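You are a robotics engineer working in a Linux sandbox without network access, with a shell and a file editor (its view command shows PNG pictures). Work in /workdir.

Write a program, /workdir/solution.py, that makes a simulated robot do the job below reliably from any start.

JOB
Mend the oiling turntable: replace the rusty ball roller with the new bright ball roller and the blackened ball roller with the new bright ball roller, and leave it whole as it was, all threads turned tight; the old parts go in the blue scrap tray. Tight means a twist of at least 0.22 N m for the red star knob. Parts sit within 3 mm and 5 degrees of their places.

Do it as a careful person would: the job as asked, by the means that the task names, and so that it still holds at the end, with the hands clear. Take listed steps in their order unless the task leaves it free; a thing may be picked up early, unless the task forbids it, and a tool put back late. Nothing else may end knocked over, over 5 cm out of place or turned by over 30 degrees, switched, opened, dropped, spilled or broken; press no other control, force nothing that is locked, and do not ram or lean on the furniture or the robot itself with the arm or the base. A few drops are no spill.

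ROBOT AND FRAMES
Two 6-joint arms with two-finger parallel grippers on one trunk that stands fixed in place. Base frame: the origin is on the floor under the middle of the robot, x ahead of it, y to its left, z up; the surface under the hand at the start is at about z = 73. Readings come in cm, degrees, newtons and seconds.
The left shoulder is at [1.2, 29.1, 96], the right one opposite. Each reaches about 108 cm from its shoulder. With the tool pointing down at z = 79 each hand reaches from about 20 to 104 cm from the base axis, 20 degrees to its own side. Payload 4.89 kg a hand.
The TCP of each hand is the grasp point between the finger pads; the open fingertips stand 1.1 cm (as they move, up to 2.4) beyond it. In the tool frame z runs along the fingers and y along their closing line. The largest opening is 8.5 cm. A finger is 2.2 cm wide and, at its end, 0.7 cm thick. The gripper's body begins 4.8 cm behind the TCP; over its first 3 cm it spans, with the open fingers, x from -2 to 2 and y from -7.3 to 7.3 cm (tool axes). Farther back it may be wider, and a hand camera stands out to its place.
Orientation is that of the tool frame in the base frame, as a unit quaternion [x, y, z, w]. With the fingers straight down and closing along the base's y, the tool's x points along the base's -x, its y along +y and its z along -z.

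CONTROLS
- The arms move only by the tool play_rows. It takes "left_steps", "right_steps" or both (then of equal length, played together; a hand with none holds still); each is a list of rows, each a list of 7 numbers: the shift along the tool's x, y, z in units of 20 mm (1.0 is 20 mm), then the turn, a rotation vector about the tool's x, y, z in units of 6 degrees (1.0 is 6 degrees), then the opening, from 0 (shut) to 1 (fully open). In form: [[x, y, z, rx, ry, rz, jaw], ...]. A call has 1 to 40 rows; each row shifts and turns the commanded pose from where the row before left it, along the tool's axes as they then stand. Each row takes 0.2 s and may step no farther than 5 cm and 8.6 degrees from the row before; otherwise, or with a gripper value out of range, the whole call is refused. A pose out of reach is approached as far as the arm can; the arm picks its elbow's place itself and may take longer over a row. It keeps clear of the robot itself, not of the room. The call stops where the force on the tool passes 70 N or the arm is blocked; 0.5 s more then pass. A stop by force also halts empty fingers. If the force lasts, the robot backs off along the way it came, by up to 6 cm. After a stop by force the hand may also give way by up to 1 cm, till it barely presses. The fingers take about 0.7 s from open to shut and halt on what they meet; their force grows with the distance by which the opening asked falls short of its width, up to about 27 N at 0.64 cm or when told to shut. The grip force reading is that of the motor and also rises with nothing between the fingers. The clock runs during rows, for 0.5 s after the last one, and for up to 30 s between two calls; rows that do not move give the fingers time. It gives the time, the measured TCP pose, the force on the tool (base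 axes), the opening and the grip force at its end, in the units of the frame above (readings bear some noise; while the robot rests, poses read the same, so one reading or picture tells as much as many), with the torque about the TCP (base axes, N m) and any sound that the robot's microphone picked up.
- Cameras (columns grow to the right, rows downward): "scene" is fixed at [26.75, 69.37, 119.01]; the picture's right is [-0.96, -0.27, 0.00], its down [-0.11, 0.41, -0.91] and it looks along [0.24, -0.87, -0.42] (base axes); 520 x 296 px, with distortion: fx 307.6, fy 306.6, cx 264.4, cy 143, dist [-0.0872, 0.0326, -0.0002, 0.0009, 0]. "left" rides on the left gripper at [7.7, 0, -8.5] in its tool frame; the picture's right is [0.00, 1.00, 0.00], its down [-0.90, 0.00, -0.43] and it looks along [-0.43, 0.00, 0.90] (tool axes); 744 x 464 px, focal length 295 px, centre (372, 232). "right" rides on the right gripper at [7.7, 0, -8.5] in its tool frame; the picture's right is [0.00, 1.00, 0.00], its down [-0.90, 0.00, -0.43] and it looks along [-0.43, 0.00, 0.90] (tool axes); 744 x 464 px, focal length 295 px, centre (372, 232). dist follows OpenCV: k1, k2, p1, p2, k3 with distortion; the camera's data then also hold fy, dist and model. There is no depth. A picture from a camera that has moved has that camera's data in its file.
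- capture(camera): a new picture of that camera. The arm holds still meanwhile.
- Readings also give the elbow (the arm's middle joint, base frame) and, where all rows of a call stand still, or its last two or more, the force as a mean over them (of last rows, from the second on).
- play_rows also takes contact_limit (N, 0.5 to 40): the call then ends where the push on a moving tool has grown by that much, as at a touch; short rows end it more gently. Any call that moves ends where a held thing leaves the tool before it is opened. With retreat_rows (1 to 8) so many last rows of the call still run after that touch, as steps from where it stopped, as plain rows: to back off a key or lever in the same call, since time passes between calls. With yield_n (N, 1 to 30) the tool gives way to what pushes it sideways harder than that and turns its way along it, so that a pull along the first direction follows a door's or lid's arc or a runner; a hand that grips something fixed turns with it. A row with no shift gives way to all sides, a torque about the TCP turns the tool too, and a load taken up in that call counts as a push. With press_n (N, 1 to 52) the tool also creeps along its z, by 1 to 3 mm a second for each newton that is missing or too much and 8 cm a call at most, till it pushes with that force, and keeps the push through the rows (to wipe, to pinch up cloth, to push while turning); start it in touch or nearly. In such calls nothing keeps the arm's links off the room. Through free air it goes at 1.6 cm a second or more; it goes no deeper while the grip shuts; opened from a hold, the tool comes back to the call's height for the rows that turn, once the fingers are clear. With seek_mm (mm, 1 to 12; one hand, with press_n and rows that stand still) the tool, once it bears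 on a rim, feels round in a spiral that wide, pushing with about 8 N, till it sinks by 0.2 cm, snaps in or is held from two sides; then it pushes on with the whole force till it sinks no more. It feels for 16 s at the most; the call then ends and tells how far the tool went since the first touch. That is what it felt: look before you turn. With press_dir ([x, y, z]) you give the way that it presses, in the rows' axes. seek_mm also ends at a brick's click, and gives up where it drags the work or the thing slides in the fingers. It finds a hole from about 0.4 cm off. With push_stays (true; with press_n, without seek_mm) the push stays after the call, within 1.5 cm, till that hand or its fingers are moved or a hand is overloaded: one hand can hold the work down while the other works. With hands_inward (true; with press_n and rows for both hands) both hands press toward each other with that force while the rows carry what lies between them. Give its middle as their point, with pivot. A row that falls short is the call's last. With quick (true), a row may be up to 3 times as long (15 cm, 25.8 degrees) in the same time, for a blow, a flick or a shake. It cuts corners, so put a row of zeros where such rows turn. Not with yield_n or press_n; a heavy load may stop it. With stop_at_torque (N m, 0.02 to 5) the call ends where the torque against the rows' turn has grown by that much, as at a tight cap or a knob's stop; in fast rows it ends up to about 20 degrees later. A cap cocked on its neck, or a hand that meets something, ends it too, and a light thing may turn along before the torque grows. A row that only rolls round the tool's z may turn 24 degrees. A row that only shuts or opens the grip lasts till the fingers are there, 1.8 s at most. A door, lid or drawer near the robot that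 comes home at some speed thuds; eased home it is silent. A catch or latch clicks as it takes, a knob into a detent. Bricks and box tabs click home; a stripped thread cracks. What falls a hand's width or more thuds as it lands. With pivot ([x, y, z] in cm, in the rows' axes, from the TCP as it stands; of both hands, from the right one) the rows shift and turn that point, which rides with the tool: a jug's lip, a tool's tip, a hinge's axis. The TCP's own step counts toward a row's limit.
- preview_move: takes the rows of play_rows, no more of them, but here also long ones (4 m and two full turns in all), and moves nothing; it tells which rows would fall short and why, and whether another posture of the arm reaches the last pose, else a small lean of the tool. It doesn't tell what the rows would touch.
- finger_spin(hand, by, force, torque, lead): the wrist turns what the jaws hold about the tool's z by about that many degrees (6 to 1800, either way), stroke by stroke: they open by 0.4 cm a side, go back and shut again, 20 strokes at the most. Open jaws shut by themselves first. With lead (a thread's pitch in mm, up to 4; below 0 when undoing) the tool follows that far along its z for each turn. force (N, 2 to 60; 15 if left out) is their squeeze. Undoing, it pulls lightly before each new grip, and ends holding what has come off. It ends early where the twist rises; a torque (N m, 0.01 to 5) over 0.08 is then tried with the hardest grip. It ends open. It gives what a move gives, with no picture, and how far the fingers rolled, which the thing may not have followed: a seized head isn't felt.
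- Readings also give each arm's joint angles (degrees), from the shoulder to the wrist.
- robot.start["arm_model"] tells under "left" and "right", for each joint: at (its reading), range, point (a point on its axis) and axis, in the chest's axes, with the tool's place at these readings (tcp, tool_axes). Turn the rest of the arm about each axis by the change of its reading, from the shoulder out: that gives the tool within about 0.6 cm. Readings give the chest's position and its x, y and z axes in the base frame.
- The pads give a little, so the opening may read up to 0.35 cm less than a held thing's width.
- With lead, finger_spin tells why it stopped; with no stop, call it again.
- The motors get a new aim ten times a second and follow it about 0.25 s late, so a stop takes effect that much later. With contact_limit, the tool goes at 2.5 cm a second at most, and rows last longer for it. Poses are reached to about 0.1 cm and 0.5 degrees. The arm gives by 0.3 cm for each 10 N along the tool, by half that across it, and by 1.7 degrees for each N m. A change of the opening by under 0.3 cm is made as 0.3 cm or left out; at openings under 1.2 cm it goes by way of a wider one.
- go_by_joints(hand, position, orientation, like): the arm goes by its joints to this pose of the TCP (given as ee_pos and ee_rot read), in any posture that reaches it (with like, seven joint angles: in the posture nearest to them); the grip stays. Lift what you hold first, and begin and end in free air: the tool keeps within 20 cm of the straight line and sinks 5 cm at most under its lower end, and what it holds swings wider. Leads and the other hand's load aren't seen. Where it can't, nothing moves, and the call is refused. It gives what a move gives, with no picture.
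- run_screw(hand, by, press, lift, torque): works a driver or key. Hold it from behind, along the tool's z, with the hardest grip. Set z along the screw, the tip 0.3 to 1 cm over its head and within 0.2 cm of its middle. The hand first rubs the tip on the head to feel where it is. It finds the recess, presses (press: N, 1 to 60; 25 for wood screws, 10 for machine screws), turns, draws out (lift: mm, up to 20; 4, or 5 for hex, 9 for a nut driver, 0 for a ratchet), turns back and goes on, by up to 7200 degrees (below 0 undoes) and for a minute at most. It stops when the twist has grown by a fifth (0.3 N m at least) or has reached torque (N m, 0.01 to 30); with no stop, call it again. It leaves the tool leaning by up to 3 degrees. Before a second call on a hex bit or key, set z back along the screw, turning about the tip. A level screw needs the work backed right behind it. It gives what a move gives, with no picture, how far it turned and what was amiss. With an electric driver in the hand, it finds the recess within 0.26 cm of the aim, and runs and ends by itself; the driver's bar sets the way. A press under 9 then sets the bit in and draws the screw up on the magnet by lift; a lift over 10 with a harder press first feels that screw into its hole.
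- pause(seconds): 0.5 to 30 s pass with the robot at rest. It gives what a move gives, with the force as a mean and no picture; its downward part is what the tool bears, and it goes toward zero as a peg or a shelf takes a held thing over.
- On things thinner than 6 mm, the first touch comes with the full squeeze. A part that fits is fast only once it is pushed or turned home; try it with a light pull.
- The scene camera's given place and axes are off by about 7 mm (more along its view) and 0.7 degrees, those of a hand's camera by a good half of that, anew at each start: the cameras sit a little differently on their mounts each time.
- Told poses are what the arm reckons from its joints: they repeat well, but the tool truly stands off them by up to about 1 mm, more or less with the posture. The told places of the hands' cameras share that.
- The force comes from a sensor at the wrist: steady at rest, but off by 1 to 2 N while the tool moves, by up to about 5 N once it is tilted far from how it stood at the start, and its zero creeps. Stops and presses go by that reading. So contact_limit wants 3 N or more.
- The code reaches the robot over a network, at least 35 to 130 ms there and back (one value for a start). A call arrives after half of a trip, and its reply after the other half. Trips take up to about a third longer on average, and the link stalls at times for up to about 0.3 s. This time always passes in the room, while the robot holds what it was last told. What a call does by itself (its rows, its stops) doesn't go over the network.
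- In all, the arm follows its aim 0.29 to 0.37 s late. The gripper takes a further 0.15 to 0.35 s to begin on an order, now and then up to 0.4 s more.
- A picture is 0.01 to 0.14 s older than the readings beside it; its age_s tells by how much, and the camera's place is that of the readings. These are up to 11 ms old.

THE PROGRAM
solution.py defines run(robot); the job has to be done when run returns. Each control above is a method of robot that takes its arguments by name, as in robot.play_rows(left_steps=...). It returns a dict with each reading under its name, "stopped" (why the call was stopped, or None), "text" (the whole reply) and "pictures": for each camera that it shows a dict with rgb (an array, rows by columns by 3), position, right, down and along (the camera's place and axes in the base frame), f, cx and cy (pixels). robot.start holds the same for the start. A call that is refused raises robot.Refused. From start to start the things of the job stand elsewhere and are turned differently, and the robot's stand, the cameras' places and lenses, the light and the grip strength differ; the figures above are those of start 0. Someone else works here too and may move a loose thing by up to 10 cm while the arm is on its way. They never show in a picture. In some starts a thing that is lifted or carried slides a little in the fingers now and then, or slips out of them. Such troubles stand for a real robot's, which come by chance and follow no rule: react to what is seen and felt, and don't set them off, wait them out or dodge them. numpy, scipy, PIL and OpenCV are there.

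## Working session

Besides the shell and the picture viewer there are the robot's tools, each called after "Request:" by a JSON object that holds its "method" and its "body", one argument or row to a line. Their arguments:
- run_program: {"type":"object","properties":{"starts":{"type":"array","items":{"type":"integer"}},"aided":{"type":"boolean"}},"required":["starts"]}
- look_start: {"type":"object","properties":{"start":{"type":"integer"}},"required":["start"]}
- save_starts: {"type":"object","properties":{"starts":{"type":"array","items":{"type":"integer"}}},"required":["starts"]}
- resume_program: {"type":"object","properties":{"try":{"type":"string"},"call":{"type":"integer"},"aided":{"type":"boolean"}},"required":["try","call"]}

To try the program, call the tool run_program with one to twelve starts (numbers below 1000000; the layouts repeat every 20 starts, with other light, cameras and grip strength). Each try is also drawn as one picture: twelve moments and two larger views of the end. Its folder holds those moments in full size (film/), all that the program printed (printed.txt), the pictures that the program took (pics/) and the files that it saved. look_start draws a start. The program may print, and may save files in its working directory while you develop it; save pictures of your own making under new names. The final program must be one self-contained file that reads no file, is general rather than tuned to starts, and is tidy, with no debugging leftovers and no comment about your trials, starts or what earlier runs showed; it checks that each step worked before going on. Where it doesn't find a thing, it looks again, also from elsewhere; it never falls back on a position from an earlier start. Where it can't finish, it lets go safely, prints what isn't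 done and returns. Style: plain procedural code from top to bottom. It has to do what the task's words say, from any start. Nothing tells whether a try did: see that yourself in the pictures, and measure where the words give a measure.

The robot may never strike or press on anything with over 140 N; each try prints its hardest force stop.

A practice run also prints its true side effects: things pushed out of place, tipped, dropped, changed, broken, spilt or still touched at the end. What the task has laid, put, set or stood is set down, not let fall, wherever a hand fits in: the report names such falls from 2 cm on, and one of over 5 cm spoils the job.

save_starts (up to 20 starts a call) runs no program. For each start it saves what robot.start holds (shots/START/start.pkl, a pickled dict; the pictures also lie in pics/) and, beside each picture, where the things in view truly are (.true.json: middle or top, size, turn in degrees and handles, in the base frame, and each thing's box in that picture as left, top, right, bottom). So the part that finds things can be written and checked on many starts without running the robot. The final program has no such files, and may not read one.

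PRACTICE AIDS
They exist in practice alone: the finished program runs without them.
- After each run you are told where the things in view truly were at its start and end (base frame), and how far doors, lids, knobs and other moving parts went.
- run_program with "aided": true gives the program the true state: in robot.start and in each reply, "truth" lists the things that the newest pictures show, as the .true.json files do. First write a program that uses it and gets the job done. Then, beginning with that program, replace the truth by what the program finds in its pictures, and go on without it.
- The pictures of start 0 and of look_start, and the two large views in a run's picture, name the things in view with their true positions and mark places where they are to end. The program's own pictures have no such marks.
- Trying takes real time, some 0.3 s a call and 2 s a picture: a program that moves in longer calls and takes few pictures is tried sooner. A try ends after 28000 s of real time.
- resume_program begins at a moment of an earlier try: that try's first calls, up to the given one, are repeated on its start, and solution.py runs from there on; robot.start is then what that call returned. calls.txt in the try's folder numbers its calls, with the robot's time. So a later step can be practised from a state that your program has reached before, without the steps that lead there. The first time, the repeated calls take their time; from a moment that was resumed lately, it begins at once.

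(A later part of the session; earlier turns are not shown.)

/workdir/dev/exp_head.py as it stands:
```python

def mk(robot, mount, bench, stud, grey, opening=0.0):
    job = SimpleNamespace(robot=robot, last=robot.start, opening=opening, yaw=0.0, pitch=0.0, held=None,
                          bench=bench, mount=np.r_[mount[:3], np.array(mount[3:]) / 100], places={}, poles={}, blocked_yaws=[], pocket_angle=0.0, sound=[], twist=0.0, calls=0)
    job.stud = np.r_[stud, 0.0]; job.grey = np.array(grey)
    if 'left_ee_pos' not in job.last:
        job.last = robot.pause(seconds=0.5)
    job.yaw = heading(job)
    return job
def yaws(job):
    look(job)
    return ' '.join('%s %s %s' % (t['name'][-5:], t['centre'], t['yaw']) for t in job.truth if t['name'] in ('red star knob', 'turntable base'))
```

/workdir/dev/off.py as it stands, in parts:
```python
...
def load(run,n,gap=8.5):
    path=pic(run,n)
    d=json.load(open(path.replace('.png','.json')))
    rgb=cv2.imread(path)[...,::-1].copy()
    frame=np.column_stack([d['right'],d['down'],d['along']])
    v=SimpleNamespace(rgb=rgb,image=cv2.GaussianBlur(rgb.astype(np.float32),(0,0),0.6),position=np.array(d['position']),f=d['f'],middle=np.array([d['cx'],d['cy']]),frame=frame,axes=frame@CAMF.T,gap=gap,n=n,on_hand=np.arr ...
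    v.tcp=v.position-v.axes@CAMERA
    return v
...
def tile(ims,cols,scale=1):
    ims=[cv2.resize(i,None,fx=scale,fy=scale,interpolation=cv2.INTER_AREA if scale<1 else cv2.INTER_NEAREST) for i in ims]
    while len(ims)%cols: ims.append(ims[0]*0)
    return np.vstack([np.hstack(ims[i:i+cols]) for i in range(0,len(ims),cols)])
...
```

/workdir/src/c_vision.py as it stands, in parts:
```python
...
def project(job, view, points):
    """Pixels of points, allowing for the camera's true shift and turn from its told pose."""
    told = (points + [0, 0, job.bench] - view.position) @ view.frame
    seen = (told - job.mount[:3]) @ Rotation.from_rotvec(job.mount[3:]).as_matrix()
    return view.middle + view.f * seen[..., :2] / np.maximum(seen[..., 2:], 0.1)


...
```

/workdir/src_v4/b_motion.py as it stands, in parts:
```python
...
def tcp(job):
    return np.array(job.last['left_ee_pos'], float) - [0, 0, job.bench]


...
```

Request:
{"method": "run_program", "body": {
  "starts": [229,230,231,232,233,234,235,236,237,238,239,240]
}}

```text
start 229: the program ran to its end; ended at 681 s after 448 calls; force stops 0; side effects: none; picture: runs/035_start229/film.png
truly, at the start (base frame, cm): turntable base middle [53.6, -10.5, 77.6], turned -84.0 degrees; bright ball roller middle [37.2, -27.3, 75.0], turned -77.0 degrees; bright ball roller middle [52.2, -17.2, 75.9], turned -84.0 degrees; bright ball roller middle [31.6, -30.4, 74.4], turned -45.0 degrees; turntable disc middle [53.6, -10.5, 80.8], turned -84.0 degrees; brass bush middle [53.6, -10.5, 78.3], turned -84.0 degrees; wide washer middle [53.6, -10.5, 81.1], turned -84.0 degrees; red star knob middle [53.6, -10.5, 82.4], turned -84.0 degrees; blue scrap tray middle [40.7, 18.3, 74.5],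 turned -100.0 degrees; yellow duster middle [57.0, -46.4, 75.8], its own corners [[54.4, -43.5, 73.9], [57.6, -54.3, 73.7], [56.2, -43.5, 78.1], [58.3, -37.4, 76.5]], 18% lying open; finishing box leaflet middle [79.4, -54.5, 86.3], turned -90.0 degrees; turntable leaflet middle [75.8, -9.7, 86.3], turned -90.0 degrees; wax brush middle [38.5, -39.5, 78.3], turned -90.0 degrees; pale drawer middle [33.5, -5.0, 77.4], turned -83.0 degrees; finishing box middle [56.0, -55.5, 75.0], turned -90.0 degrees; red stain bottle middle [38.5, -46.7, 77.0], turned -90.0 degrees
truly, at the end (base frame, cm): turntable base middle [53.6, -10.6, 77.6], turned -84.0 degrees; bright ball roller middle [52.2, -17.2, 75.9], turned -84.0 degrees; turntable disc middle [53.7, -10.7, 80.8], turned -84.0 degrees; brass bush middle [53.7, -10.6, 78.3], turned -84.0 degrees; wide washer middle [53.7, -10.6, 81.1], turned -84.0 degrees; red star knob middle [53.6, -10.6, 82.4], turned 34.0 degrees; rusty ball roller middle [41.0, 20.4, 74.8], turned -4.0 degrees; blackened ball roller middle [40.3, 16.0, 74.8], turned -15.0 degrees; turn scrap top [40.7, 18.3, 73.4], turned -100.0 degrees; turntable leaflet middle [75.8, -9.7, 86.3], turned -90.0 degrees; pale drawer middle [33.5, -5.0, 77.4], turned -83.0 degrees; blue scrap tray middle [40.7, 18.3, 74.5], turned -100.0 degrees; spare roller holder middle [37.8, -30.0, 73.9], turned -77.0 degrees; wax brush middle [38.5, -39.5, 78.3], turned -90.0 degrees
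The turntable is mended; the knob took a twist of at least 0.30 N m.

start 230: the program ran to its end; ended at 694 s after 452 calls; force stops 0; side effects: none; picture: runs/035_start230/film.png
truly, at the start (base frame, cm): turntable base middle [55.2, -9.9, 77.6], turned -96.0 degrees; bright ball roller middle [40.5, -32.7, 74.4], turned -64.0 degrees; bright ball roller middle [38.0, -24.3, 75.0], turned -75.0 degrees; turntable disc middle [55.2, -9.9, 80.8], turned -96.0 degrees; brass bush middle [55.2, -9.9, 78.3], turned -96.0 degrees; wide washer middle [55.2, -9.9, 81.1], turned -96.0 degrees; red star knob middle [55.2, -9.9, 82.4], turned -96.0 degrees; turn scrap top [32.5, 12.8, 73.4], turned -94.0 degrees; yellow duster middle [57.0, -46.4, 75.8], its own corners [[54.4, -43.5, 73.9], [57.6, -54.3, 73.7], [56.2, -43.4, 78.1], [58.3, -37.4, 76.5]], 18% lying open; finishing box leaflet middle [79.4, -54.5, 86.3], turned -90.0 degrees; wax brush middle [38.5, -39.5, 78.3], turned -90.0 degrees; turntable leaflet middle [78.9, -8.1, 86.3], turned -93.0 degrees; finishing box middle [56.0, -55.5, 75.0], turned -90.0 degrees; red stain bottle middle [38.5, -46.7, 77.0], turned -90.0 degrees; spare roller holder middle [37.3, -21.6, 73.9], turned -75.0 degrees; black stain bottle middle [31.0, -43.1, 77.0], turned -90.0 degrees
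truly, at the end (base frame, cm): turntable base middle [55.1, -10.0, 77.6], turned -96.0 degrees; turntable disc middle [55.1, -10.1, 80.8], turned -96.0 degrees; wide washer middle [55.1, -10.1, 81.1], turned -88.0 degrees; red star knob middle [55.1, -10.0, 82.4], turned 30.0 degrees; rusty ball roller middle [32.7, 15.0, 74.8], turned 173.0 degrees; blackened ball roller middle [32.3, 10.6, 74.8], turned -7.0 degrees; turn scrap top [32.5, 12.8, 73.4], turned -94.0 degrees; turntable leaflet middle [78.9, -8.1, 86.3], turned -93.0 degrees; pale drawer middle [33.5, -5.0, 77.4], turned -83.0 degrees; spare roller holder middle [37.3, -21.6, 73.9], turned -75.0 degrees; blue scrap tray middle [32.5, 12.8, 74.5], turned -94.0 degrees; wax brush middle [38.5, -39.5, 78.3], turned -90.0 degrees
The turntable is mended; the knob took a twist of at least 0.30 N m.

start 231: the program ran to its end; ended at 576 s after 427 calls; force stops 0; side effects: none; picture: runs/035_start231/film.png
truly, at the start (base frame, cm): turntable base middle [53.7, -7.4, 77.6], turned -86.0 degrees; bright ball roller middle [43.7, -25.9, 75.0], turned -92.0 degrees; bright ball roller middle [36.7, -31.5, 74.4], turned -116.0 degrees; turntable disc middle [53.7, -7.4, 80.8], turned -86.0 degrees; brass bush middle [53.7, -7.4, 78.3], turned -86.0 degrees; wide washer middle [53.7, -7.4, 81.1], turned -86.0 degrees; red star knob middle [53.7, -7.4, 82.4], turned -86.0 degrees; turn scrap top [40.9, 16.6, 73.4], turned -92.0 degrees; wax brush middle [43.5, -39.5, 78.3], turned -90.0 degrees; yellow duster middle [62.0, -46.3, 75.8], its own corners [[59.4, -43.5, 73.9], [62.6, -54.3, 73.7], [61.2, -43.4, 78.1], [63.3, -37.4, 76.5]], 18% lying open; spare roller holder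 middle [43.5, -28.7, 73.9], turned -92.0 degrees; red stain bottle middle [43.5, -46.7, 77.0], turned -90.0 degrees; blue scrap tray middle [40.9, 16.6, 74.5], turned -92.0 degrees; black stain bottle middle [36.0, -43.1, 77.0], turned -90.0 degrees; cork block middle [43.5, -53.9, 76.5], turned -90.0 degrees; pale drawer middle [38.5, -5.0, 77.4], turned -83.0 degrees
truly, at the end (base frame, cm): turntable base middle [53.7, -7.4, 77.6], turned -86.0 degrees; turntable disc middle [53.7, -7.4, 80.8], turned -85.0 degrees; wide washer middle [45.3, -9.5, 80.1], turned 48.0 degrees; red star knob middle [54.3, -24.8, 74.0], turned -70.0 degrees; rusty ball roller middle [40.9, 18.7, 74.8], turned -6.0 degrees; blackened ball roller middle [41.0, 14.4, 74.8], turned 5.0 degrees; turn scrap top [41.0, 16.6, 73.4], turned -92.0 degrees; wax brush middle [43.5, -39.5, 78.3], turned -90.0 degrees; spare roller holder middle [43.5, -28.7, 73.9], turned -92.0 degrees; black stain bottle middle [36.0, -43.1, 77.0], turned -90.0 degrees; pale drawer middle [38.5, -5.0, 77.4], turned -83.0 degrees; red stain bottle middle [43.5, -46.7, 77.0], turned -90.0 degrees; brown wax stick middle [36.0, -50.3, 76.8], turned -90.0 degrees; cork block middle [43.5, -53.9, 76.5], turned -90.0 degrees; cream wax stick middle [36.0, -57.5, 76.8], turned -90.0 degrees; yellow duster middle [62.0, -46.3, 75.8], its own corners [[59.4, -43.5, 73.9], [62.6, -54.3, 73.7], [61.2, -43.4, 78.1], [63.3, -37.4, 76.5]], 18% lying open
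Trying again: the washer left the fingers.
Stopped because the washer is nowhere to be seen. Not done: put back the washer; screw the knob tight.

start 232: the program ran to its end; ended at 740 s after 470 calls; force stops 0; side effects: none; picture: runs/035_start232/film.png
truly, at the start (base frame, cm): turntable base middle [48.6, -13.2, 77.6], turned -86.0 degrees; bright ball roller middle [27.1, -23.4, 74.4], turned 105.0 degrees; bright ball roller middle [47.0, -19.8, 75.9], turned -86.0 degrees; bright ball roller middle [31.9, -33.6, 74.4], turned -139.0 degrees; turntable disc middle [48.6, -13.2, 80.8], turned -86.0 degrees; brass bush middle [48.6, -13.2, 78.3], turned -86.0 degrees; wide washer middle [48.6, -13.2, 81.1], turned -86.0 degrees; red star knob middle [48.6, -13.2, 82.4], turned -86.0 degrees; rusty ball roller middle [41.8, -13.6, 75.9], turned -86.0 degrees; turntable leaflet middle [72.9, -6.3, 86.3], turned -92.0 degrees; wax brush middle [33.5, -39.5, 78.3], turned -90.0 degrees; yellow duster middle [52.0, -46.4, 75.8], its own corners [[49.4, -43.5, 73.9], [52.6, -54.3, 73.7], [51.2, -43.4, 78.1], [53.3, -37.4, 76.5]], 18% lying open; blue scrap tray middle [31.4, 9.3, 74.5], turned 105.0 degrees; red stain bottle middle [33.5, -46.7, 77.0], turned -90.0 degrees; pale drawer middle [28.5, -5.0, 77.4], turned -83.0 degrees; cork block middle [33.5, -53.9, 76.5], turned -90.0 degrees
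truly, at the end (base frame, cm): turntable base middle [48.6, -13.1, 77.6], turned -86.0 degrees; bright ball roller middle [46.9, -19.7, 75.9], turned -86.0 degrees; bright ball roller middle [41.8, -13.6, 75.9], turned -128.0 degrees; turntable disc middle [48.4, -13.1, 80.8], turned -86.0 degrees; wide washer middle [48.6, -13.2, 81.1], turned -82.0 degrees; red star knob middle [48.6, -13.1, 82.4], turned 36.0 degrees; rusty ball roller middle [30.8, 11.5, 74.8], turned -165.0 degrees; blackened ball roller middle [31.8, 7.3, 74.8], turned -166.0 degrees; turn scrap top [31.4, 9.3, 73.4], turned 105.0 degrees; turntable leaflet middle [72.9, -6.3, 86.3], turned -92.0 degrees; pale drawer middle [28.5, -5.0, 77.4], turned -83.0 degrees; spare roller holder middle [32.6, -23.9, 73.9], turned -81.0 degrees; blue scrap tray middle [31.4, 9.3, 74.5], turned 105.0 degrees; wax brush middle [33.5, -39.5, 78.3], turned -90.0 degrees; yellow duster middle [52.0, -46.4, 75.8], its own corners [[49.4, -43.5, 73.9], [52.6, -54.3, 73.7], [51.2, -43.4, 78.1], [53.3, -37.4, 76.5]], 18% lying open
The turntable is mended; the knob took a twist of at least 0.30 N m.

start 233: the program ran to its end; ended at 738 s after 468 calls; force stops 0; side effects: none; picture: runs/035_start233/film.png
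truly, at the start (base frame, cm): turntable base middle [47.6, -7.4, 77.6], turned -97.0 degrees; bright ball roller middle [28.7, -21.7, 75.0], turned -89.0 degrees; bright ball roller middle [44.8, -13.5, 75.9], turned -97.0 degrees; bright ball roller middle [31.5, -31.3, 74.4], turned -63.0 degrees; turntable disc middle [47.6, -7.4, 80.8], turned -97.0 degrees; brass bush middle [47.6, -7.4, 78.3], turned -97.0 degrees; wide washer middle [47.6, -7.4, 81.1], turned -97.0 degrees; red star knob middle [47.6, -7.4, 82.4], turned -97.0 degrees; finishing box leaflet middle [74.4, -54.5, 86.3], turned -90.0 degrees; yellow duster middle [52.0, -46.4, 75.8], its own corners [[49.4, -43.5, 73.9], [52.6, -54.3, 73.7], [51.2, -43.5, 78.1], [53.3, -37.4, 76.5]], 18% lying open; finishing box middle [51.0, -55.5, 75.0], turned -90.0 degrees; turntable leaflet middle [70.8, -8.2, 86.3], turned -90.0 degrees; wax brush middle [33.5, -39.5, 78.3], turned -90.0 degrees; red stain bottle middle [33.5, -46.7, 77.0], turned -90.0 degrees; cork block middle [33.5, -53.9, 76.5], turned -90.0 degrees; pale drawer middle [28.5, -5.0, 77.4], turned -83.0 degrees
truly, at the end (base frame, cm): turntable base middle [47.6, -7.3, 77.6], turned -97.0 degrees; bright ball roller middle [44.8, -13.5, 75.9], turned -97.0 degrees; turntable disc middle [47.6, -7.4, 80.8], turned -100.0 degrees; brass bush middle [47.6, -7.4, 78.3], turned -102.0 degrees; wide washer middle [47.6, -7.4, 81.1], turned -108.0 degrees; red star knob middle [47.6, -7.3, 82.4], turned 55.0 degrees; rusty ball roller middle [27.1, 12.2, 74.8], turned -67.0 degrees; blackened ball roller middle [27.0, 8.0, 74.8], turned 173.0 degrees; turn scrap top [27.1, 10.0, 73.4], turned -92.0 degrees; turntable leaflet middle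 [70.8, -8.2, 86.3], turned -90.0 degrees; pale drawer middle [28.5, -5.0, 77.4], turned -83.0 degrees; blue scrap tray middle [27.1, 10.0, 74.5], turned -92.0 degrees; spare roller holder middle [28.7, -24.4, 73.9], turned -89.0 degrees
The turntable is mended; the knob took a twist of at least 0.30 N m.

start 234: the program ran to its end; ended at 707 s after 477 calls; force stops 0; side effects: none; picture: runs/035_start234/film.png
truly, at the start (base frame, cm): turntable base middle [43.3, -5.2, 77.6], turned -88.0 degrees; bright ball roller middle [26.7, -27.8, 75.0], turned -78.0 degrees; bright ball roller middle [36.2, -24.6, 74.4], turned -70.0 degrees; turntable disc middle [43.3, -5.2, 80.8], turned -88.0 degrees; brass bush middle [43.3, -5.2, 78.3], turned -88.0 degrees; wide washer middle [43.3, -5.2, 81.1], turned -88.0 degrees; red star knob middle [43.3, -5.2, 82.4], turned -88.0 degrees; yellow duster middle [52.0, -46.4, 75.8], its own corners [[49.4, -43.5, 73.9], [52.6, -54.3, 73.7], [51.2, -43.4, 78.1], [53.3, -37.4, 76.5]], 18% lying open; wax brush middle [33.5, -39.5, 78.3], turned -90.0 degrees; red stain bottle middle [33.5, -46.7, 77.0], turned -90.0 degrees; spare roller holder middle [27.3, -30.6, 73.9], turned -78.0 degrees; turntable leaflet middle [66.0, -4.0, 86.3], turned -89.0 degrees; folded green t-shirt middle [66.8, 48.6, 75.9], turned -89.0 degrees; black stain bottle middle [26.0, -43.1, 77.0], turned -90.0 degrees; finishing box leaflet middle [74.4, -54.5, 86.3], turned -90.0 degrees; cork block middle [33.5, -53.9, 76.5], turned -90.0 degrees
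truly, at the end (base frame, cm): turntable base middle [43.3, -5.1, 77.6], turned -88.0 degrees; turntable disc middle [43.2, -5.0, 80.8], turned -88.0 degrees; wide washer middle [43.3, -5.0, 81.1], turned -85.0 degrees; red star knob middle [43.3, -5.1, 82.4], turned 39.0 degrees; rusty ball roller middle [35.5, 21.2, 74.8], turned -18.0 degrees; blackened ball roller middle [36.8, 16.9, 74.8], turned -158.0 degrees; turn scrap top [36.1, 18.9, 73.4], turned -73.0 degrees; turntable leaflet middle [66.0, -4.0, 86.3], turned -89.0 degrees; pale drawer middle [28.5, -5.0, 77.4], turned -83.0 degrees; blue scrap tray middle [36.1, 18.9, 74.5], turned -73.0 degrees; spare roller holder middle [27.3, -30.6, 73.9], turned -78.0 degrees
The turntable is mended; the knob took a twist of at least 0.30 N m.

start 235: the program ran to its end; ended at 682 s after 456 calls; force stops 0; side effects: none; picture: runs/035_start235/film.png
truly, at the start (base frame, cm): turntable base middle [52.0, -7.5, 77.6], turned -87.0 degrees; bright ball roller middle [41.3, -26.1, 74.4], turned 31.0 degrees; bright ball roller middle [40.3, -33.4, 74.4], turned 91.0 degrees; turntable disc middle [52.0, -7.5, 80.8], turned -87.0 degrees; brass bush middle [52.0, -7.5, 78.3], turned -87.0 degrees; wide washer middle [52.0, -7.5, 81.1], turned -87.0 degrees; red star knob middle [52.0, -7.5, 82.4], turned -87.0 degrees; turn scrap top [39.4, 16.9, 73.4], turned -90.0 degrees; turntable leaflet middle [76.4, -8.1, 86.3], turned -82.0 degrees; blue scrap tray middle [39.4, 16.9, 74.5], turned -90.0 degrees; yellow duster middle [57.0, -46.4, 75.8], its own corners [[54.4, -43.5, 73.9], [57.6, -54.3, 73.7], [56.2, -43.4, 78.1], [58.3, -37.4, 76.5]], 18% lying open; wax brush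 middle [38.5, -39.5, 78.3], turned -90.0 degrees; finishing box leaflet middle [79.4, -54.5, 86.3], turned -90.0 degrees; red stain bottle middle [38.5, -46.7, 77.0], turned -90.0 degrees; pale drawer middle [33.5, -5.0, 77.4], turned -83.0 degrees; finishing box middle [56.0, -55.5, 75.0], turned -90.0 degrees
truly, at the end (base frame, cm): turntable base middle [51.9, -7.6, 77.6], turned -87.0 degrees; turntable disc middle [51.9, -7.5, 80.8], turned -88.0 degrees; wide washer middle [51.9, -7.5, 81.1], turned -109.0 degrees; red star knob middle [51.9, -7.6, 82.4], turned 33.0 degrees; rusty ball roller middle [39.4, 19.0, 74.8], turned -17.0 degrees; blackened ball roller middle [39.3, 14.6, 74.8], turned 3.0 degrees; turn scrap top [39.4, 16.9, 73.4], turned -90.0 degrees; turntable leaflet middle [76.4, -8.1, 86.3], turned -82.0 degrees; pale drawer middle [33.5, -5.0, 77.4], turned -83.0 degrees; blue scrap tray middle [39.4, 16.9, 74.5], turned -90.0 degrees; spare roller holder middle [33.6, -26.5, 73.9], turned -82.0 degrees
The turntable is mended; the knob took a twist of at least 0.30 N m.

start 236: the program ran to its end; ended at 750 s after 458 calls; force stops 0; side effects: none; picture: runs/035_start236/film.png
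truly, at the start (base frame, cm): turntable base middle [50.1, -17.2, 77.6], turned -91.0 degrees; bright ball roller middle [27.2, -20.1, 74.4], turned 32.0 degrees; bright ball roller middle [47.9, -23.6, 75.9], turned -91.0 degrees; bright ball roller middle [26.6, -28.2, 74.4], turned 116.0 degrees; turntable disc middle [50.1, -17.2, 80.8], turned -91.0 degrees; brass bush middle [50.1, -17.2, 78.3], turned -91.0 degrees; wide washer middle [50.1, -17.2, 81.1], turned -91.0 degrees; red star knob middle [50.1, -17.2, 82.4], turned -91.0 degrees; turn scrap top [39.7, 7.4, 73.4], turned 1.0 degrees; wax brush middle [33.5, -39.5, 78.3], turned -90.0 degrees; yellow duster middle [52.0, -46.4, 75.8], its own corners [[49.4, -43.5, 73.9], [52.6, -54.3, 73.7], [51.2, -43.4, 78.1], [53.3, -37.4, 76.5]], 18% lying open; red stain bottle middle [33.5, -46.7, 77.0], turned -90.0 degrees; cork block middle [33.5, -53.9, 76.5], turned -90.0 degrees; black stain bottle middle [26.0, -43.1, 77.0], turned -90.0 degrees; spare roller holder middle [34.1, -28.9, 73.9], turned -95.0 degrees; finishing box middle [51.0, -55.5, 75.0], turned -90.0 degrees
truly, at the end (base frame, cm): turntable base middle [50.2, -17.2, 77.6], turned -91.0 degrees; bright ball roller middle [47.9, -23.6, 75.9], turned -91.0 degrees; turntable disc middle [50.2, -17.2, 80.8], turned -92.0 degrees; brass bush middle [50.1, -17.2, 78.3], turned -92.0 degrees; wide washer middle [50.1, -17.2, 81.1], turned -15.0 degrees; red star knob middle [50.2, -17.2, 82.4], turned 32.0 degrees; rusty ball roller middle [37.6, 7.5, 74.8], turned -91.0 degrees; blackened ball roller middle [41.9, 7.4, 74.8], turned -91.0 degrees; turn scrap top [39.7, 7.4, 73.4], turned 1.0 degrees; turntable leaflet middle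 [75.7, -4.5, 86.3], turned -94.0 degrees; pale drawer middle [28.5, -5.0, 77.4], turned -83.0 degrees; blue scrap tray middle [39.7, 7.4, 74.5], turned 1.0 degrees; spare roller holder middle [34.1, -28.9, 73.9], turned -95.0 degrees; wax brush middle [33.5, -39.5, 78.3], turned -90.0 degrees; yellow duster middle [52.0, -46.4, 75.8], its own corners [[49.4, -43.5, 73.9], [52.6, -54.3, 73.7], [51.2, -43.4, 78.1], [53.3, -37.4, 76.5]], 18% lying open
The turntable is mended; the knob took a twist of at least 0.30 N m.

start 237: the program ran to its end; ended at 748 s after 452 calls; force stops 0; side effects: none; picture: runs/035_start237/film.png
truly, at the start (base frame, cm): turntable base middle [52.4, -8.7, 77.6], turned -94.0 degrees; bright ball roller middle [33.7, -24.4, 75.0], turned -76.0 degrees; bright ball roller middle [49.9, -15.0, 75.9], turned -94.0 degrees; bright ball roller middle [41.4, -25.4, 74.4], turned -132.0 degrees; turntable disc middle [52.4, -8.7, 80.8], turned -94.0 degrees; brass bush middle [52.4, -8.7, 78.3], turned -94.0 degrees; wide washer middle [52.4, -8.7, 81.1], turned -94.0 degrees; red star knob middle [52.4, -8.7, 82.4], turned -94.0 degrees; turn scrap top [40.0, 13.0, 73.4], turned -95.0 degrees; finishing box leaflet middle [79.4, -54.5, 86.3], turned -90.0 degrees; yellow duster middle [57.0, -46.4, 75.8], its own corners [[54.4, -43.5, 73.9], [57.6, -54.3, 73.7], [56.2, -43.4, 78.1], [58.3, -37.4, 76.5]], 18% lying open; blue scrap tray middle [40.0, 13.0, 74.5], turned -95.0 degrees; finishing box middle [56.0, -55.5, 75.0], turned -90.0 degrees; turntable leaflet middle [75.4, -7.7, 86.3], turned -87.0 degrees; wax brush middle [38.5, -39.5, 78.3], turned -90.0 degrees; pale drawer middle [33.5, -5.0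, 77.4], turned -83.0 degrees
truly, at the end (base frame, cm): turntable base middle [52.4, -8.7, 77.6], turned -94.0 degrees; bright ball roller middle [49.8, -15.0, 75.9], turned -94.0 degrees; turntable disc middle [52.3, -8.6, 80.8], turned -94.0 degrees; brass bush middle [52.4, -8.7, 78.3], turned -94.0 degrees; wide washer middle [52.4, -8.7, 81.1], turned -72.0 degrees; red star knob middle [52.4, -8.7, 82.4], turned 31.0 degrees; rusty ball roller middle [40.1, 15.1, 74.8], turned -24.0 degrees; blackened ball roller middle [39.7, 10.7, 74.8], turned -34.0 degrees; turn scrap top [40.0, 13.0, 73.4], turned -95.0 degrees; turntable leaflet middle [75.4, -7.7, 86.3], turned -87.0 degrees; pale drawer middle [33.5, -5.0, 77.4], turned -83.0 degrees; blue scrap tray middle [40.0, 13.0, 74.5], turned -95.0 degrees; spare roller holder middle [34.3, -27.1, 73.9], turned -76.0 degrees; wax brush middle [38.5, -39.5, 78.3], turned -90.0 degrees
The turntable is mended; the knob took a twist of at least 0.30 N m.

start 238: the program ran to its end; ended at 697 s after 456 calls; force stops 0; side effects: none; picture: runs/035_start238/film.png
truly, at the start (base frame, cm): turntable base middle [46.4, -8.9, 77.6], turned -97.0 degrees; bright ball roller middle [28.5, -23.4, 75.0], turned -92.0 degrees; bright ball roller middle [35.2, -26.3, 74.4], turned -16.0 degrees; bright ball roller middle [45.2, -2.2, 75.9], turned -97.0 degrees; turntable disc middle [46.4, -8.9, 80.8], turned -97.0 degrees; brass bush middle [46.4, -8.9, 78.3], turned -97.0 degrees; wide washer middle [46.4, -8.9, 81.1], turned -97.0 degrees; red star knob middle [46.4, -8.9, 82.4], turned -97.0 degrees; turn scrap top [31.3, 11.9, 73.4], turned -102.0 degrees; finishing box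 leaflet middle [74.4, -54.5, 86.3], turned -90.0 degrees; turntable leaflet middle [73.0, -6.2, 86.3], turned -92.0 degrees; yellow duster middle [52.0, -46.4, 75.8], its own corners [[49.4, -43.5, 73.9], [52.6, -54.3, 73.7], [51.2, -43.4, 78.1], [53.3, -37.4, 76.5]], 18% lying open; blue scrap tray middle [31.3, 11.9, 74.5], turned -102.0 degrees; pale drawer middle [28.5, -5.0, 77.4], turned -83.0 degrees; finishing box middle [51.0, -55.5, 75.0], turned -90.0 degrees; wax brush middle [33.5, -39.5, 78.3], turned -90.0 degrees
truly, at the end (base frame, cm): turntable base middle [46.4, -8.8, 77.6], turned -97.0 degrees; bright ball roller middle [45.2, -2.2, 75.9], turned -97.0 degrees; turntable disc middle [46.4, -8.8, 80.8], turned -97.0 degrees; wide washer middle [46.4, -8.8, 81.1], turned -159.0 degrees; red star knob middle [46.4, -8.8, 82.4], turned 22.0 degrees; rusty ball roller middle [31.8, 14.2, 74.8], turned -68.0 degrees; blackened ball roller middle [30.8, 9.9, 74.8], turned -18.0 degrees; turn scrap top [31.3, 11.9, 73.4], turned -102.0 degrees; pale drawer middle [28.5, -5.0, 77.4], turned -83.0 degrees; turntable leaflet middle [73.0, -6.2, 86.3], turned -92.0 degrees; blue scrap tray middle [31.3, 11.9, 74.5], turned -102.0 degrees; spare roller holder middle [28.4, -26.2, 73.9], turned -92.0 degrees; wax brush middle [33.5, -39.5, 78.3], turned -90.0 degrees
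The turntable is mended; the knob took a twist of at least 0.30 N m.

start 239: the program ran to its end; ended at 708 s after 467 calls; force stops 0; side effects: none; picture: runs/035_start239/film.png
truly, at the start (base frame, cm): turntable base middle [54.1, -14.2, 77.6], turned -81.0 degrees; bright ball roller middle [35.0, -20.4, 75.0], turned -123.0 degrees; bright ball roller middle [31.9, -25.1, 75.0], turned -123.0 degrees; bright ball roller middle [51.0, -8.1, 75.9], turned -81.0 degrees; turntable disc middle [54.1, -14.2, 80.8], turned -81.0 degrees; brass bush middle [54.1, -14.2, 78.3], turned -81.0 degrees; wide washer middle [54.1, -14.2, 81.1], turned -81.0 degrees; red star knob middle [54.1, -14.2, 82.4], turned -81.0 degrees; turn scrap top [41.0, 19.0, 73.4], turned -63.0 degrees; yellow duster middle [57.0, -41.4, 75.8], its own corners [[54.4, -38.5, 73.9], [57.6, -49.3, 73.7], [56.2, -38.4, 78.1], [58.3, -32.4, 76.5]], 18% lying open; wax brush middle [38.5, -34.5, 78.3], turned -90.0 degrees; red stain bottle middle [38.5, -41.7, 77.0], turned -90.0 degrees; cork block middle [38.5, -48.9, 76.5], turned -90.0 degrees; finishing box middle [56.0, -50.5, 75.0], turned -90.0 degrees; yellow oil bottle middle [38.5, -56.1, 77.8], turned -90.0 degrees; black stain bottle middle [31.0, -38.1, 77.0], turned -90.0 degrees
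truly, at the end (base frame, cm): turntable base middle [54.1, -14.1, 77.6], turned -81.0 degrees; bright ball roller middle [51.0, -8.0, 75.9], turned -81.0 degrees; turntable disc middle [54.1, -14.0, 80.8], turned -81.0 degrees; wide washer middle [54.1, -14.0, 81.1], turned -82.0 degrees; red star knob middle [54.1, -14.1, 82.4], turned 44.0 degrees; rusty ball roller middle [40.0, 21.1, 74.8], turned -141.0 degrees; blackened ball roller middle [42.0, 17.2, 74.8], turned -150.0 degrees; turn scrap top [41.0, 19.0, 73.4], turned -63.0 degrees; turntable leaflet middle [78.7, 2.4, 86.3], turned -94.0 degrees; pale drawer middle [33.5, 0.0, 77.4], turned -83.0 degrees; spare roller holder middle [33.5, -22.7, 73.9], turned -123.0 degrees; wax brush middle [38.5, -34.5, 78.3], turned -90.0 degrees; blue scrap tray middle [41.0, 19.0, 74.5], turned -63.0 degrees; yellow duster middle [57.0, -41.4, 75.8], its own corners [[54.4, -38.5, 73.9], [57.6, -49.3, 73.7], [56.2, -38.4, 78.1], [58.3, -32.4, 76.5]], 18% lying open; red stain bottle middle [38.5, -41.7, 77.0], turned -90.0 degrees; black stain bottle middle [31.0, -38.1, 77.0], turned -90.0 degrees
The turntable is mended; the knob took a twist of at least 0.30 N m.

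start 240: the program ran to its end; ended at 731 s after 464 calls; force stops 0; side effects: none; picture: runs/035_start240/film.png
truly, at the start (base frame, cm): turntable base middle [53.8, -9.4, 77.6], turned -92.0 degrees; bright ball roller middle [35.0, -33.1, 74.4], turned -126.0 degrees; bright ball roller middle [41.5, -23.1, 74.4], turned 75.0 degrees; turntable disc middle [53.8, -9.4, 80.8], turned -92.0 degrees; wide washer middle [53.8, -9.4, 81.1], turned -92.0 degrees; red star knob middle [53.8, -9.4, 82.4], turned -92.0 degrees; turn scrap top [38.9, 15.8, 73.4], turned -61.0 degrees; wax brush middle [38.5, -39.5, 78.3], turned -90.0 degrees; blue scrap tray middle [38.9, 15.8, 74.5], turned -61.0 degrees; pale drawer middle [33.5, -5.0, 77.4], turned -83.0 degrees; spare roller holder middle [34.9, -21.0, 73.9], turned -93.0 degrees; turntable leaflet middle [80.6, -9.2, 86.3], turned -94.0 degrees; yellow duster middle [57.0, -46.4, 75.8], its own corners [[54.4, -43.5, 73.9], [57.6, -54.3, 73.7], [56.2, -43.5, 78.1], [58.3, -37.4, 76.5]], 18% lying open; red stain bottle middle [38.5, -46.7, 77.0], turned -90.0 degrees; black stain bottle middle [31.0, -43.1, 77.0], turned -90.0 degrees
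truly, at the end (base frame, cm): turntable base middle [53.8, -9.4, 77.6], turned -92.0 degrees; turntable disc middle [53.8, -9.5, 80.8], turned -93.0 degrees; wide washer middle [53.8, -9.5, 81.1], turned -52.0 degrees; red star knob middle [53.8, -9.4, 82.4], turned 33.0 degrees; rusty ball roller middle [37.9, 17.8, 74.8], turned -162.0 degrees; blackened ball roller middle [40.0, 14.0, 74.8], turned -152.0 degrees; turn scrap top [38.9, 15.8, 73.4], turned -61.0 degrees; turntable leaflet middle [80.6, -9.2, 86.3], turned -94.0 degrees; pale drawer middle [33.5, -5.0, 77.4], turned -83.0 degrees; blue scrap tray middle [38.9, 15.8, 74.5], turned -61.0 degrees; spare roller holder middle [34.9, -21.0, 73.9], turned -93.0 degrees; wax brush middle [38.5, -39.5, 78.3], turned -90.0 degrees
The turntable is mended; the knob took a twist of at least 0.30 N m.
```

View /workdir/runs/035_start231/film.png

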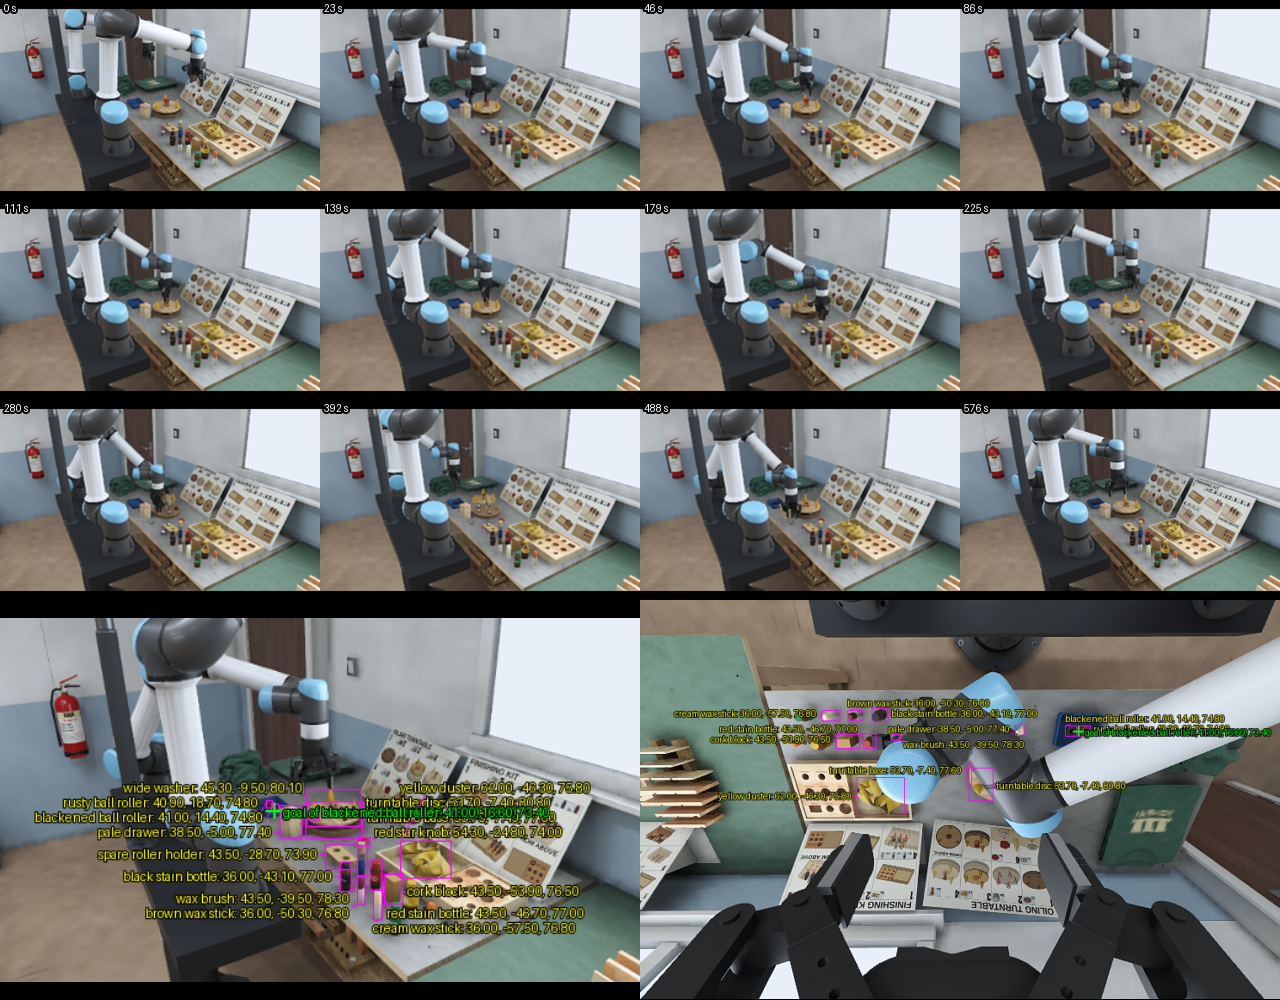

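```bash
cd /workdir && cp solution.py solution_final_v1.py && ls runs/035_start231/pics | grep png | tail -32 | tr '\n' ' '; tail -75 runs/035_start231/calls.txt | cut -c1-200; cat dev/off.py | head -60
```

```text
379_left.png 382_left.png 388_left.png 390_left.png 392_left.png 394_left.png 400_left.png 405_left.png 412_left.png 414_left.png 416_left.png 418_left.png 421_left.png 424_left.png 427_left.png 429_left.png 433_left.png 435_left.png 437_left.png 439_left.png 441_left.png 443_left.png 448_left.png 451_left.png 455_left.png 457_left.png 459_left.png 461_left.png 463_left.png 465_left.png 469_left.png 473_left.png 353 481.8 s play_rows
354 483.5 s play_rows
355 488.2 s play_rows
356 488.2 s capture
357 489.4 s play_rows
358 492.9 s play_rows
359 493.8 s play_rows
360 495.3 s play_rows
361 495.4 s capture
362 498.1 s play_rows
363 500.0 s play_rows
364 501.3 s play_rows
365 502.1 s play_rows
366 503.2 s play_rows
367 505.0 s play_rows
368 505.1 s capture
369 506.6 s play_rows
370 506.6 s capture
371 507.9 s play_rows
372 508.0 s capture
373 509.5 s play_rows
374 509.6 s capture
375 512.6 s play_rows
376 513.9 s play_rows
377 513.9 s capture
378 515.4 s play_rows
379 515.5 s capture
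380 519.4 s play_rows
381 520.7 s play_rows
382 520.8 s capture
383 522.2 s play_rows
384 522.3 s capture
385 525.2 s play_rows
386 526.7 s play_rows
387 529.1 s play_rows
388 529.2 s capture
389 530.9 s play_rows
390 531.0 s capture
391 532.9 s play_rows
392 532.9 s capture
393 535.0 s play_rows
394 535.1 s capture
395 537.4 s play_rows
396 537.5 s capture
397 539.0 s play_rows
398 539.0 s capture
399 539.9 s play_rows
400 541.4 s play_rows
401 542.7 s play_rows
402 542.8 s capture
403 545.1 s play_rows
404 546.8 s play_rows
405 546.8 s capture
406 549.7 s play_rows
407 551.3 s play_rows
408 555.4 s play_rows
409 555.4 s capture
410 557.1 s play_rows
411 557.2 s capture
412 559.1 s play_rows
413 559.1 s capture
414 561.2 s play_rows
415 561.3 s capture
416 563.6 s play_rows
417 563.7 s capture
418 565.2 s play_rows
419 565.2 s capture
420 566.1 s play_rows
421 567.6 s play_rows
422 568.9 s play_rows
423 569.0 s capture
424 571.4 s play_rows
425 573.1 s play_rows
426 573.1 s capture
427 575.9 s play_rows
import sys,glob,json,os,time,re
src=''.join(open(f).read() for f in sorted(glob.glob('/workdir/src/[a-x]_*.py')))
exec(src)
np.set_printoptions(suppress=True,linewidth=200)
def log(job,*w):
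    if getattr(job,'verbose',True): print(*[np.round(x,2) if isinstance(x,(float,np.ndarray)) else x for x in w])
def true(job,name): return ''
CAMF=CAMERA_AXES
def files(run): return sorted(glob.glob(f'/workdir/runs/{run}/pics/*_left.png'),key=lambda p:int(os.path.basename(p).split('_')[0]))[1:]
def numbers(run): return [int(l.split()[0]) for l in open(f'/workdir/runs/{run}/calls.txt') if 'capture' in l]
def pic(run,n): return files(run)[numbers(run).index(n)]
def load(run,n,gap=8.5):
    path=pic(run,n)
    d=json.load(open(path.replace('.png','.json')))
    rgb=cv2.imread(path)[...,::-1].copy()
    frame=np.column_stack([d['right'],d['down'],d['along']])
    v=SimpleNamespace(rgb=rgb,image=cv2.GaussianBlur(rgb.astype(np.float32),(0,0),0.6),position=np.array(d['position']),f=d['f'],middle=np.array([d['cx'],d['cy']]),frame=frame,axes=frame@CAMF.T,gap=gap,n=n,on_hand=np.array([7.69,0,-8.46]))
    v.tcp=v.position-v.axes@CAMERA
    return v
def nums(s): return np.array([float(x) for x in s.split()])
def mkjob(run):
    L=open(f'/workdir/runs/{run}/log.txt').read()
    m=re.findall(r'mount \[(.*?)\] \[(.*?)\] stud \[(.*?)\].*bench (\S+)',L)[-1]
    g=re.search(r'grey \[(.*?)\]',L).group(1)
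    return SimpleNamespace(mount=np.r_[nums(m[0]),nums(m[1])/100],stud=nums(m[2]),bench=float(m[3]),grey=nums(g),places={},poles={},blocked_yaws=[],empty_spots=[],fallen=None,held=None,sound=[],pocket_angle=0.0,cone_angle=0.0)
def survey_views(run): return [load(run,n) for n in numbers(run)[:7 if int(run[:3])<24 else 8]]
def things(i):
    seen={}
    for c in ['scene','left','right']:
        for t in json.load(open(f'/workdir/shots/{i%20}/pics/000_{c}.true.json'))['things']:
            seen[(t['name'],tuple(t.get('centre',t.get('top'))))]=t
    return list(seen.values())
def tile(ims,cols,scale=1):
    ims=[cv2.resize(i,None,fx=scale,fy=scale,interpolation=cv2.INTER_AREA if scale<1 else cv2.INTER_NEAREST) for i in ims]
    while len(ims)%cols: ims.append(ims[0]*0)
    return np.vstack([np.hstack(ims[i:i+cols]) for i in range(0,len(ims),cols)])
def draw_map(h):
    im=cv2.applyColorMap(np.uint8(np.clip(h,0,14)/14*255),cv2.COLORMAP_JET); im[h==0]=200; im[h>=UNSEEN]=0
    return im[::-1,::-1].copy()
def setup(run):
    job=mkjob(run); job.verbose=False; vs=survey_views(run)
    job.tray=spot_tray(job,vs)
    job.places.update({name: job.stud + [0, 0, SEAT[name]] for name in ('knob', 'washer', 'disc')})
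    for name in ('first new roller','second new roller'): job.places[name]=spot_anywhere(job,vs,name)
    map_bench(job,vs); job.verbose=True
    return job,vs
```

```bash
cd /workdir && python3 - <<'EOF'
exec(open('dev/off.py').read())
run='035_start231'
job=SimpleNamespace(mount=np.zeros(6),bench=73.0)
ims=[]
for n in (361,368,370,372,374,377,379,382,384):
    v=load(run,n)
    p=project(job,v,np.array([45.3,-9.5,7.1]))
    print(n,v.tcp.round(1),p.round())
    im=cv2.copyMakeBorder(v.rgb,100,100,100,100,cv2.BORDER_CONSTANT)
    x,y=np.clip(p,0,[743,463]).astype(int)+100
    c=im[y-70:y+70,x-70:x+70].copy(); c=cv2.resize(c,None,fx=3,fy=3,interpolation=cv2.INTER_CUBIC); cv2.putText(c,str(n),(5,20),0,0.7,(255,0,0),2); ims.append(c)
cv2.imwrite('/tmp/w231.png',tile(ims,3)[...,::-1])
EOF
sed -n 340,368p runs/035_start231/calls.txt | tr '\n' ';'
```

```text
361 [ 37.9 -15.6  75.4] [367. 612.]
368 [ 51.8 -12.6  88.9] [429. 117.]
370 [51.8 -3.7 88.9] [266. 116.]
372 [51.7 -3.6 94.9] [292. 111.]
374 [ 51.8 -12.7  94.9] [415. 110.]
377 [52.6 -7.7 94.9] [461. 157.]
379 [43.8 -6.  94.9] [345. 156.]
382 [ 46.2 -12.1  94.9] [360. 164.]
384 [ 55.3 -12.1  95.1] [246. 164.]
340 470.1 s play_rows;341 471.2 s play_rows;342 472.7 s play_rows;343 473.8 s play_rows;344 475.1 s play_rows;345 475.2 s capture;346 476.7 s play_rows;347 476.8 s capture;348 478.8 s play_rows;349 478.8 s capture;350 480.3 s play_rows;351 480.4 s capture;352 480.6 s preview_move;353 481.8 s play_rows;354 483.5 s play_rows;355 488.2 s play_rows;356 488.2 s capture;357 489.4 s play_rows;358 492.9 s play_rows;359 493.8 s play_rows;360 495.3 s play_rows;361 495.4 s capture;362 498.1 s play_rows;363 500.0 s play_rows;364 501.3 s play_rows;365 502.1 s play_rows;366 503.2 s play_rows;367 505.0 s play_rows;368 505.1 s capture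;
```

View /tmp/w231.png

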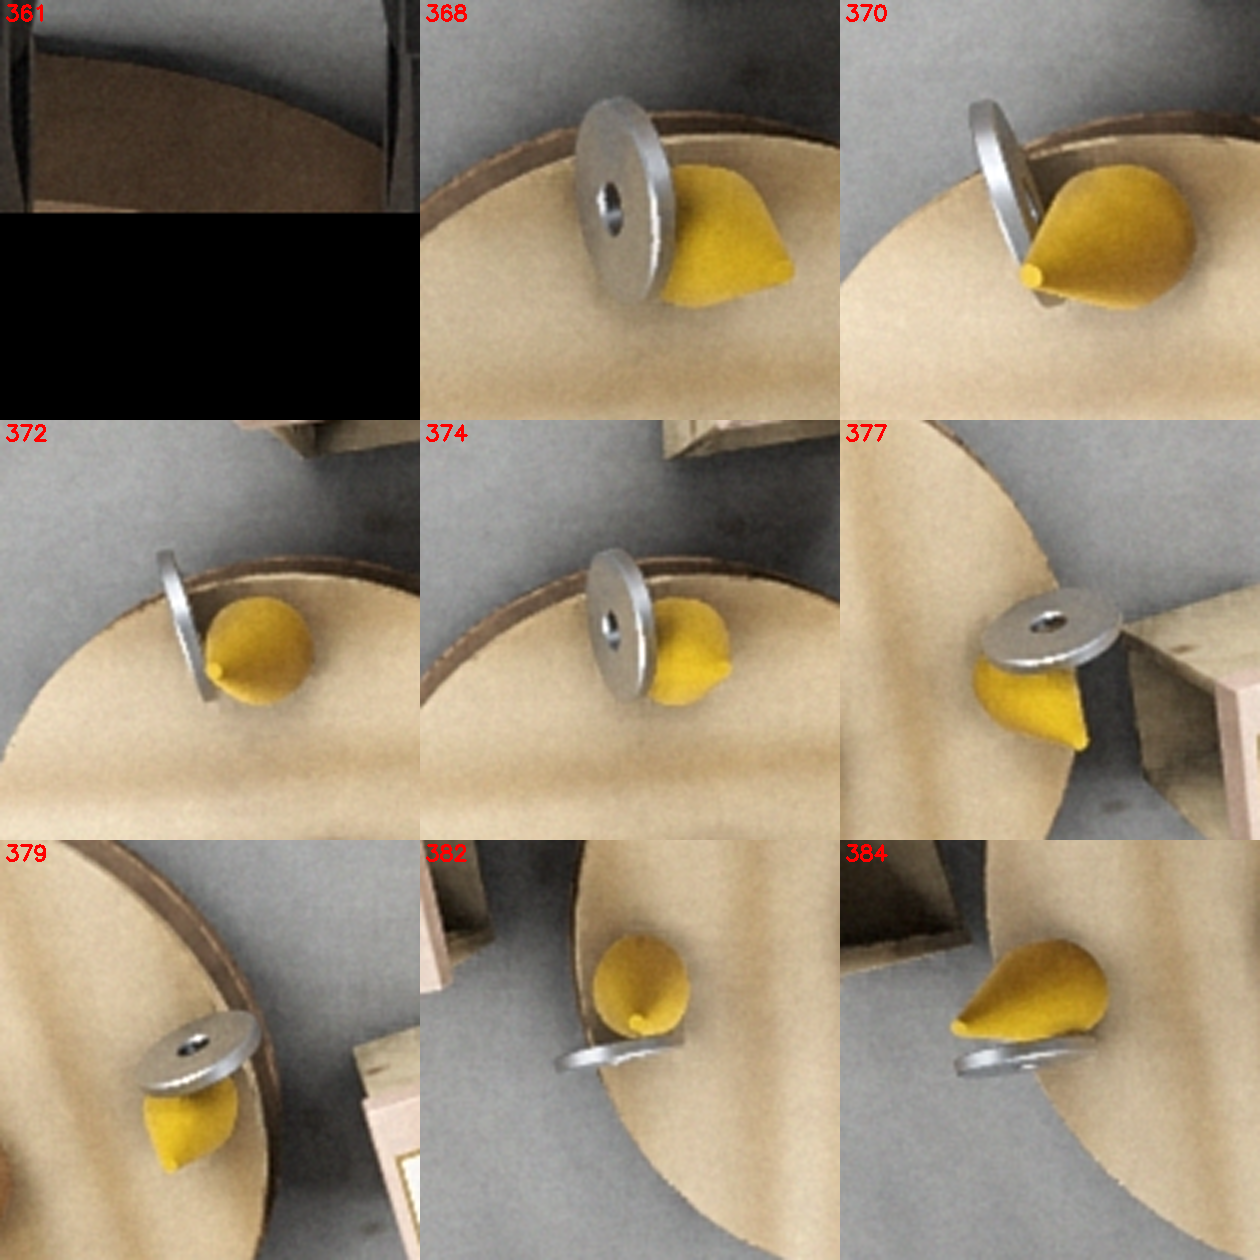

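```bash
cd /workdir && cat dev/exp.sh; ls dev; grep -h "spot washer" runs/03[234]_*/log.txt | awk '{print $NF}' | sort -n | tr '\n' ' '; echo; grep -h "left the fingers" runs/02[2-9]_*/log.txt runs/03[34]_*/log.txt | grep MISHAP | awk '{print $5,$6}' | sort | uniq -c; for r in runs/022_* runs/033_* runs/034_*; do grep -H -A12 "MISHAP the washer left" $r/log.txt | grep "MISHAP\|FOUND" | cut -c1-220; done
```

```text
#!/bin/bash
# exp.sh file : solution.py = library + experiment
cd /workdir; cat src/[a-x]_*.py dev/exp_head.py $1 > solution.py; python3 -c "import solution" && echo ok
a.png
b.png
build.sh
cal010.json
cal1.py
cases.pkl
cases.py
e1.py
edit.py
exp.sh
exp_head.py
geo.py
layout.py
lib0.py
lint.py
m0.npy
mont.py
off.py
pv.py
scenes0.png
scenes1.png
t1.py
t2.py
t3.py
t4.py
t5.py
t6.py
t7.py
t_bare.py
t_cal.py
t_crops.py
t_draw.py
t_hold.py
t_hull.py
t_map.py
t_pose.py
t_spare.py
t_tune.py
vis0.py
x1.py
x2.py
0.01 0.05 0.05 0.06 0.1 0.11 0.15 0.15 0.21 0.35 0.41 0.49 0.55 0.59 0.61 0.61 0.61 0.61 0.61 0.62 0.62 0.62 0.63 0.63 0.63 0.63 0.63 0.63 0.63 0.64 0.64 0.64 0.64 0.64 0.64 0.64 0.64 0.64 0.64 0.64 0.64 0.64 0.65 0.65 0.65 0.65 0.65 0.65 0.65 0.65 0.65 0.65 0.65 0.66 0.66 0.66 0.66 0.66 0.66 0.66 0.66 0.66 0.66 0.66 0.66 0.66 0.67 0.67 0.67 0.67 0.67 0.72 0.72 0.78 0.84 0.85 0.86 0.87 0.87 0.88 0.88 0.88 0.89 0.89 0.89 0.89 0.89 0.9 0.9 0.9 0.9 0.9 0.91 0.91 0.91 0.91 0.92 0.92 0.92 0.92 0.92 0.92 0.92 0.92 0.92 0.93 0.93 0.93 0.93 0.93 0.93 0.93 0.93 0.93 0.93 0.93 0.93 0.94 0.94 0.94 0.94 0.94 0.94 0.95 0.95 0.95 0.95 0.95 0.95 0.95 0.95 0.95 0.96 0.96 0.96 0.97 6.32 6.45 6.51 6.6 6.6 6.62 6.62 6.79 6.79 6.79 6.79 6.85 6.91 6.99 7.08 7.08 7.08 7.08 7.08 7.2 7.2 7.38 7.47 7.52 7.52 7.52 7.52 7.52 7.52 7.55 7.59 7.6 7.6 7.6 7.6 7.64 
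     11 disc left
      2 first new
     23 knob left
      1 rusty roller
      4 second new
     17 washer left
runs/034_start225/log.txt: 489.2 #357 MISHAP the washer left the fingers p [53.32  0.41 14.7 ] F [0.4, 0.3, 0.2] Tz 0.0 gap 0.0 gf 29.2 J7 29.1 stopped in row 11 (left hand): the held thing left the tool; the comma
runs/034_start225/log.txt- 501.9 #371 FOUND washer [54.11  3.9  -0.07]  T -
runs/034_start225/log.txt- 509.3 #376 MISHAP a part is not where it was last seen p [54.09  3.92  5.67] F [0.9, 0.2, 0.5] Tz 0.03 gap 5.04 gf 0.1 J7 76.0 
runs/034_start225/log.txt- 522.4 #390 FOUND washer [58.05 10.56 -0.16]  T -
runs/034_start227/log.txt: 212.9 #139 MISHAP the washer left the fingers p [56.16 11.12 14.56] F [0.7, -0.7, 0.7] Tz 0.02 gap 0.0 gf 19.3 J7 18.5 stopped in row 12 (left hand): the held thing left the tool; the comma
runs/034_start227/log.txt- 227.3 #153 FOUND washer [54.95  7.37 -0.11]  T -
runs/034_start227/log.txt: 244.1 #164 MISHAP the washer left the fingers p [55.    7.38  5.55] F [0.0, -0.8, 0.2] Tz 0.02 gap 0.0 gf 20.3 J7 42.2 stopped in row 3 (left hand): the held thing left the tool; the comman
runs/034_start227/log.txt- 250.8 #170 FOUND washer [54.84  8.07 -0.11]  T -
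```

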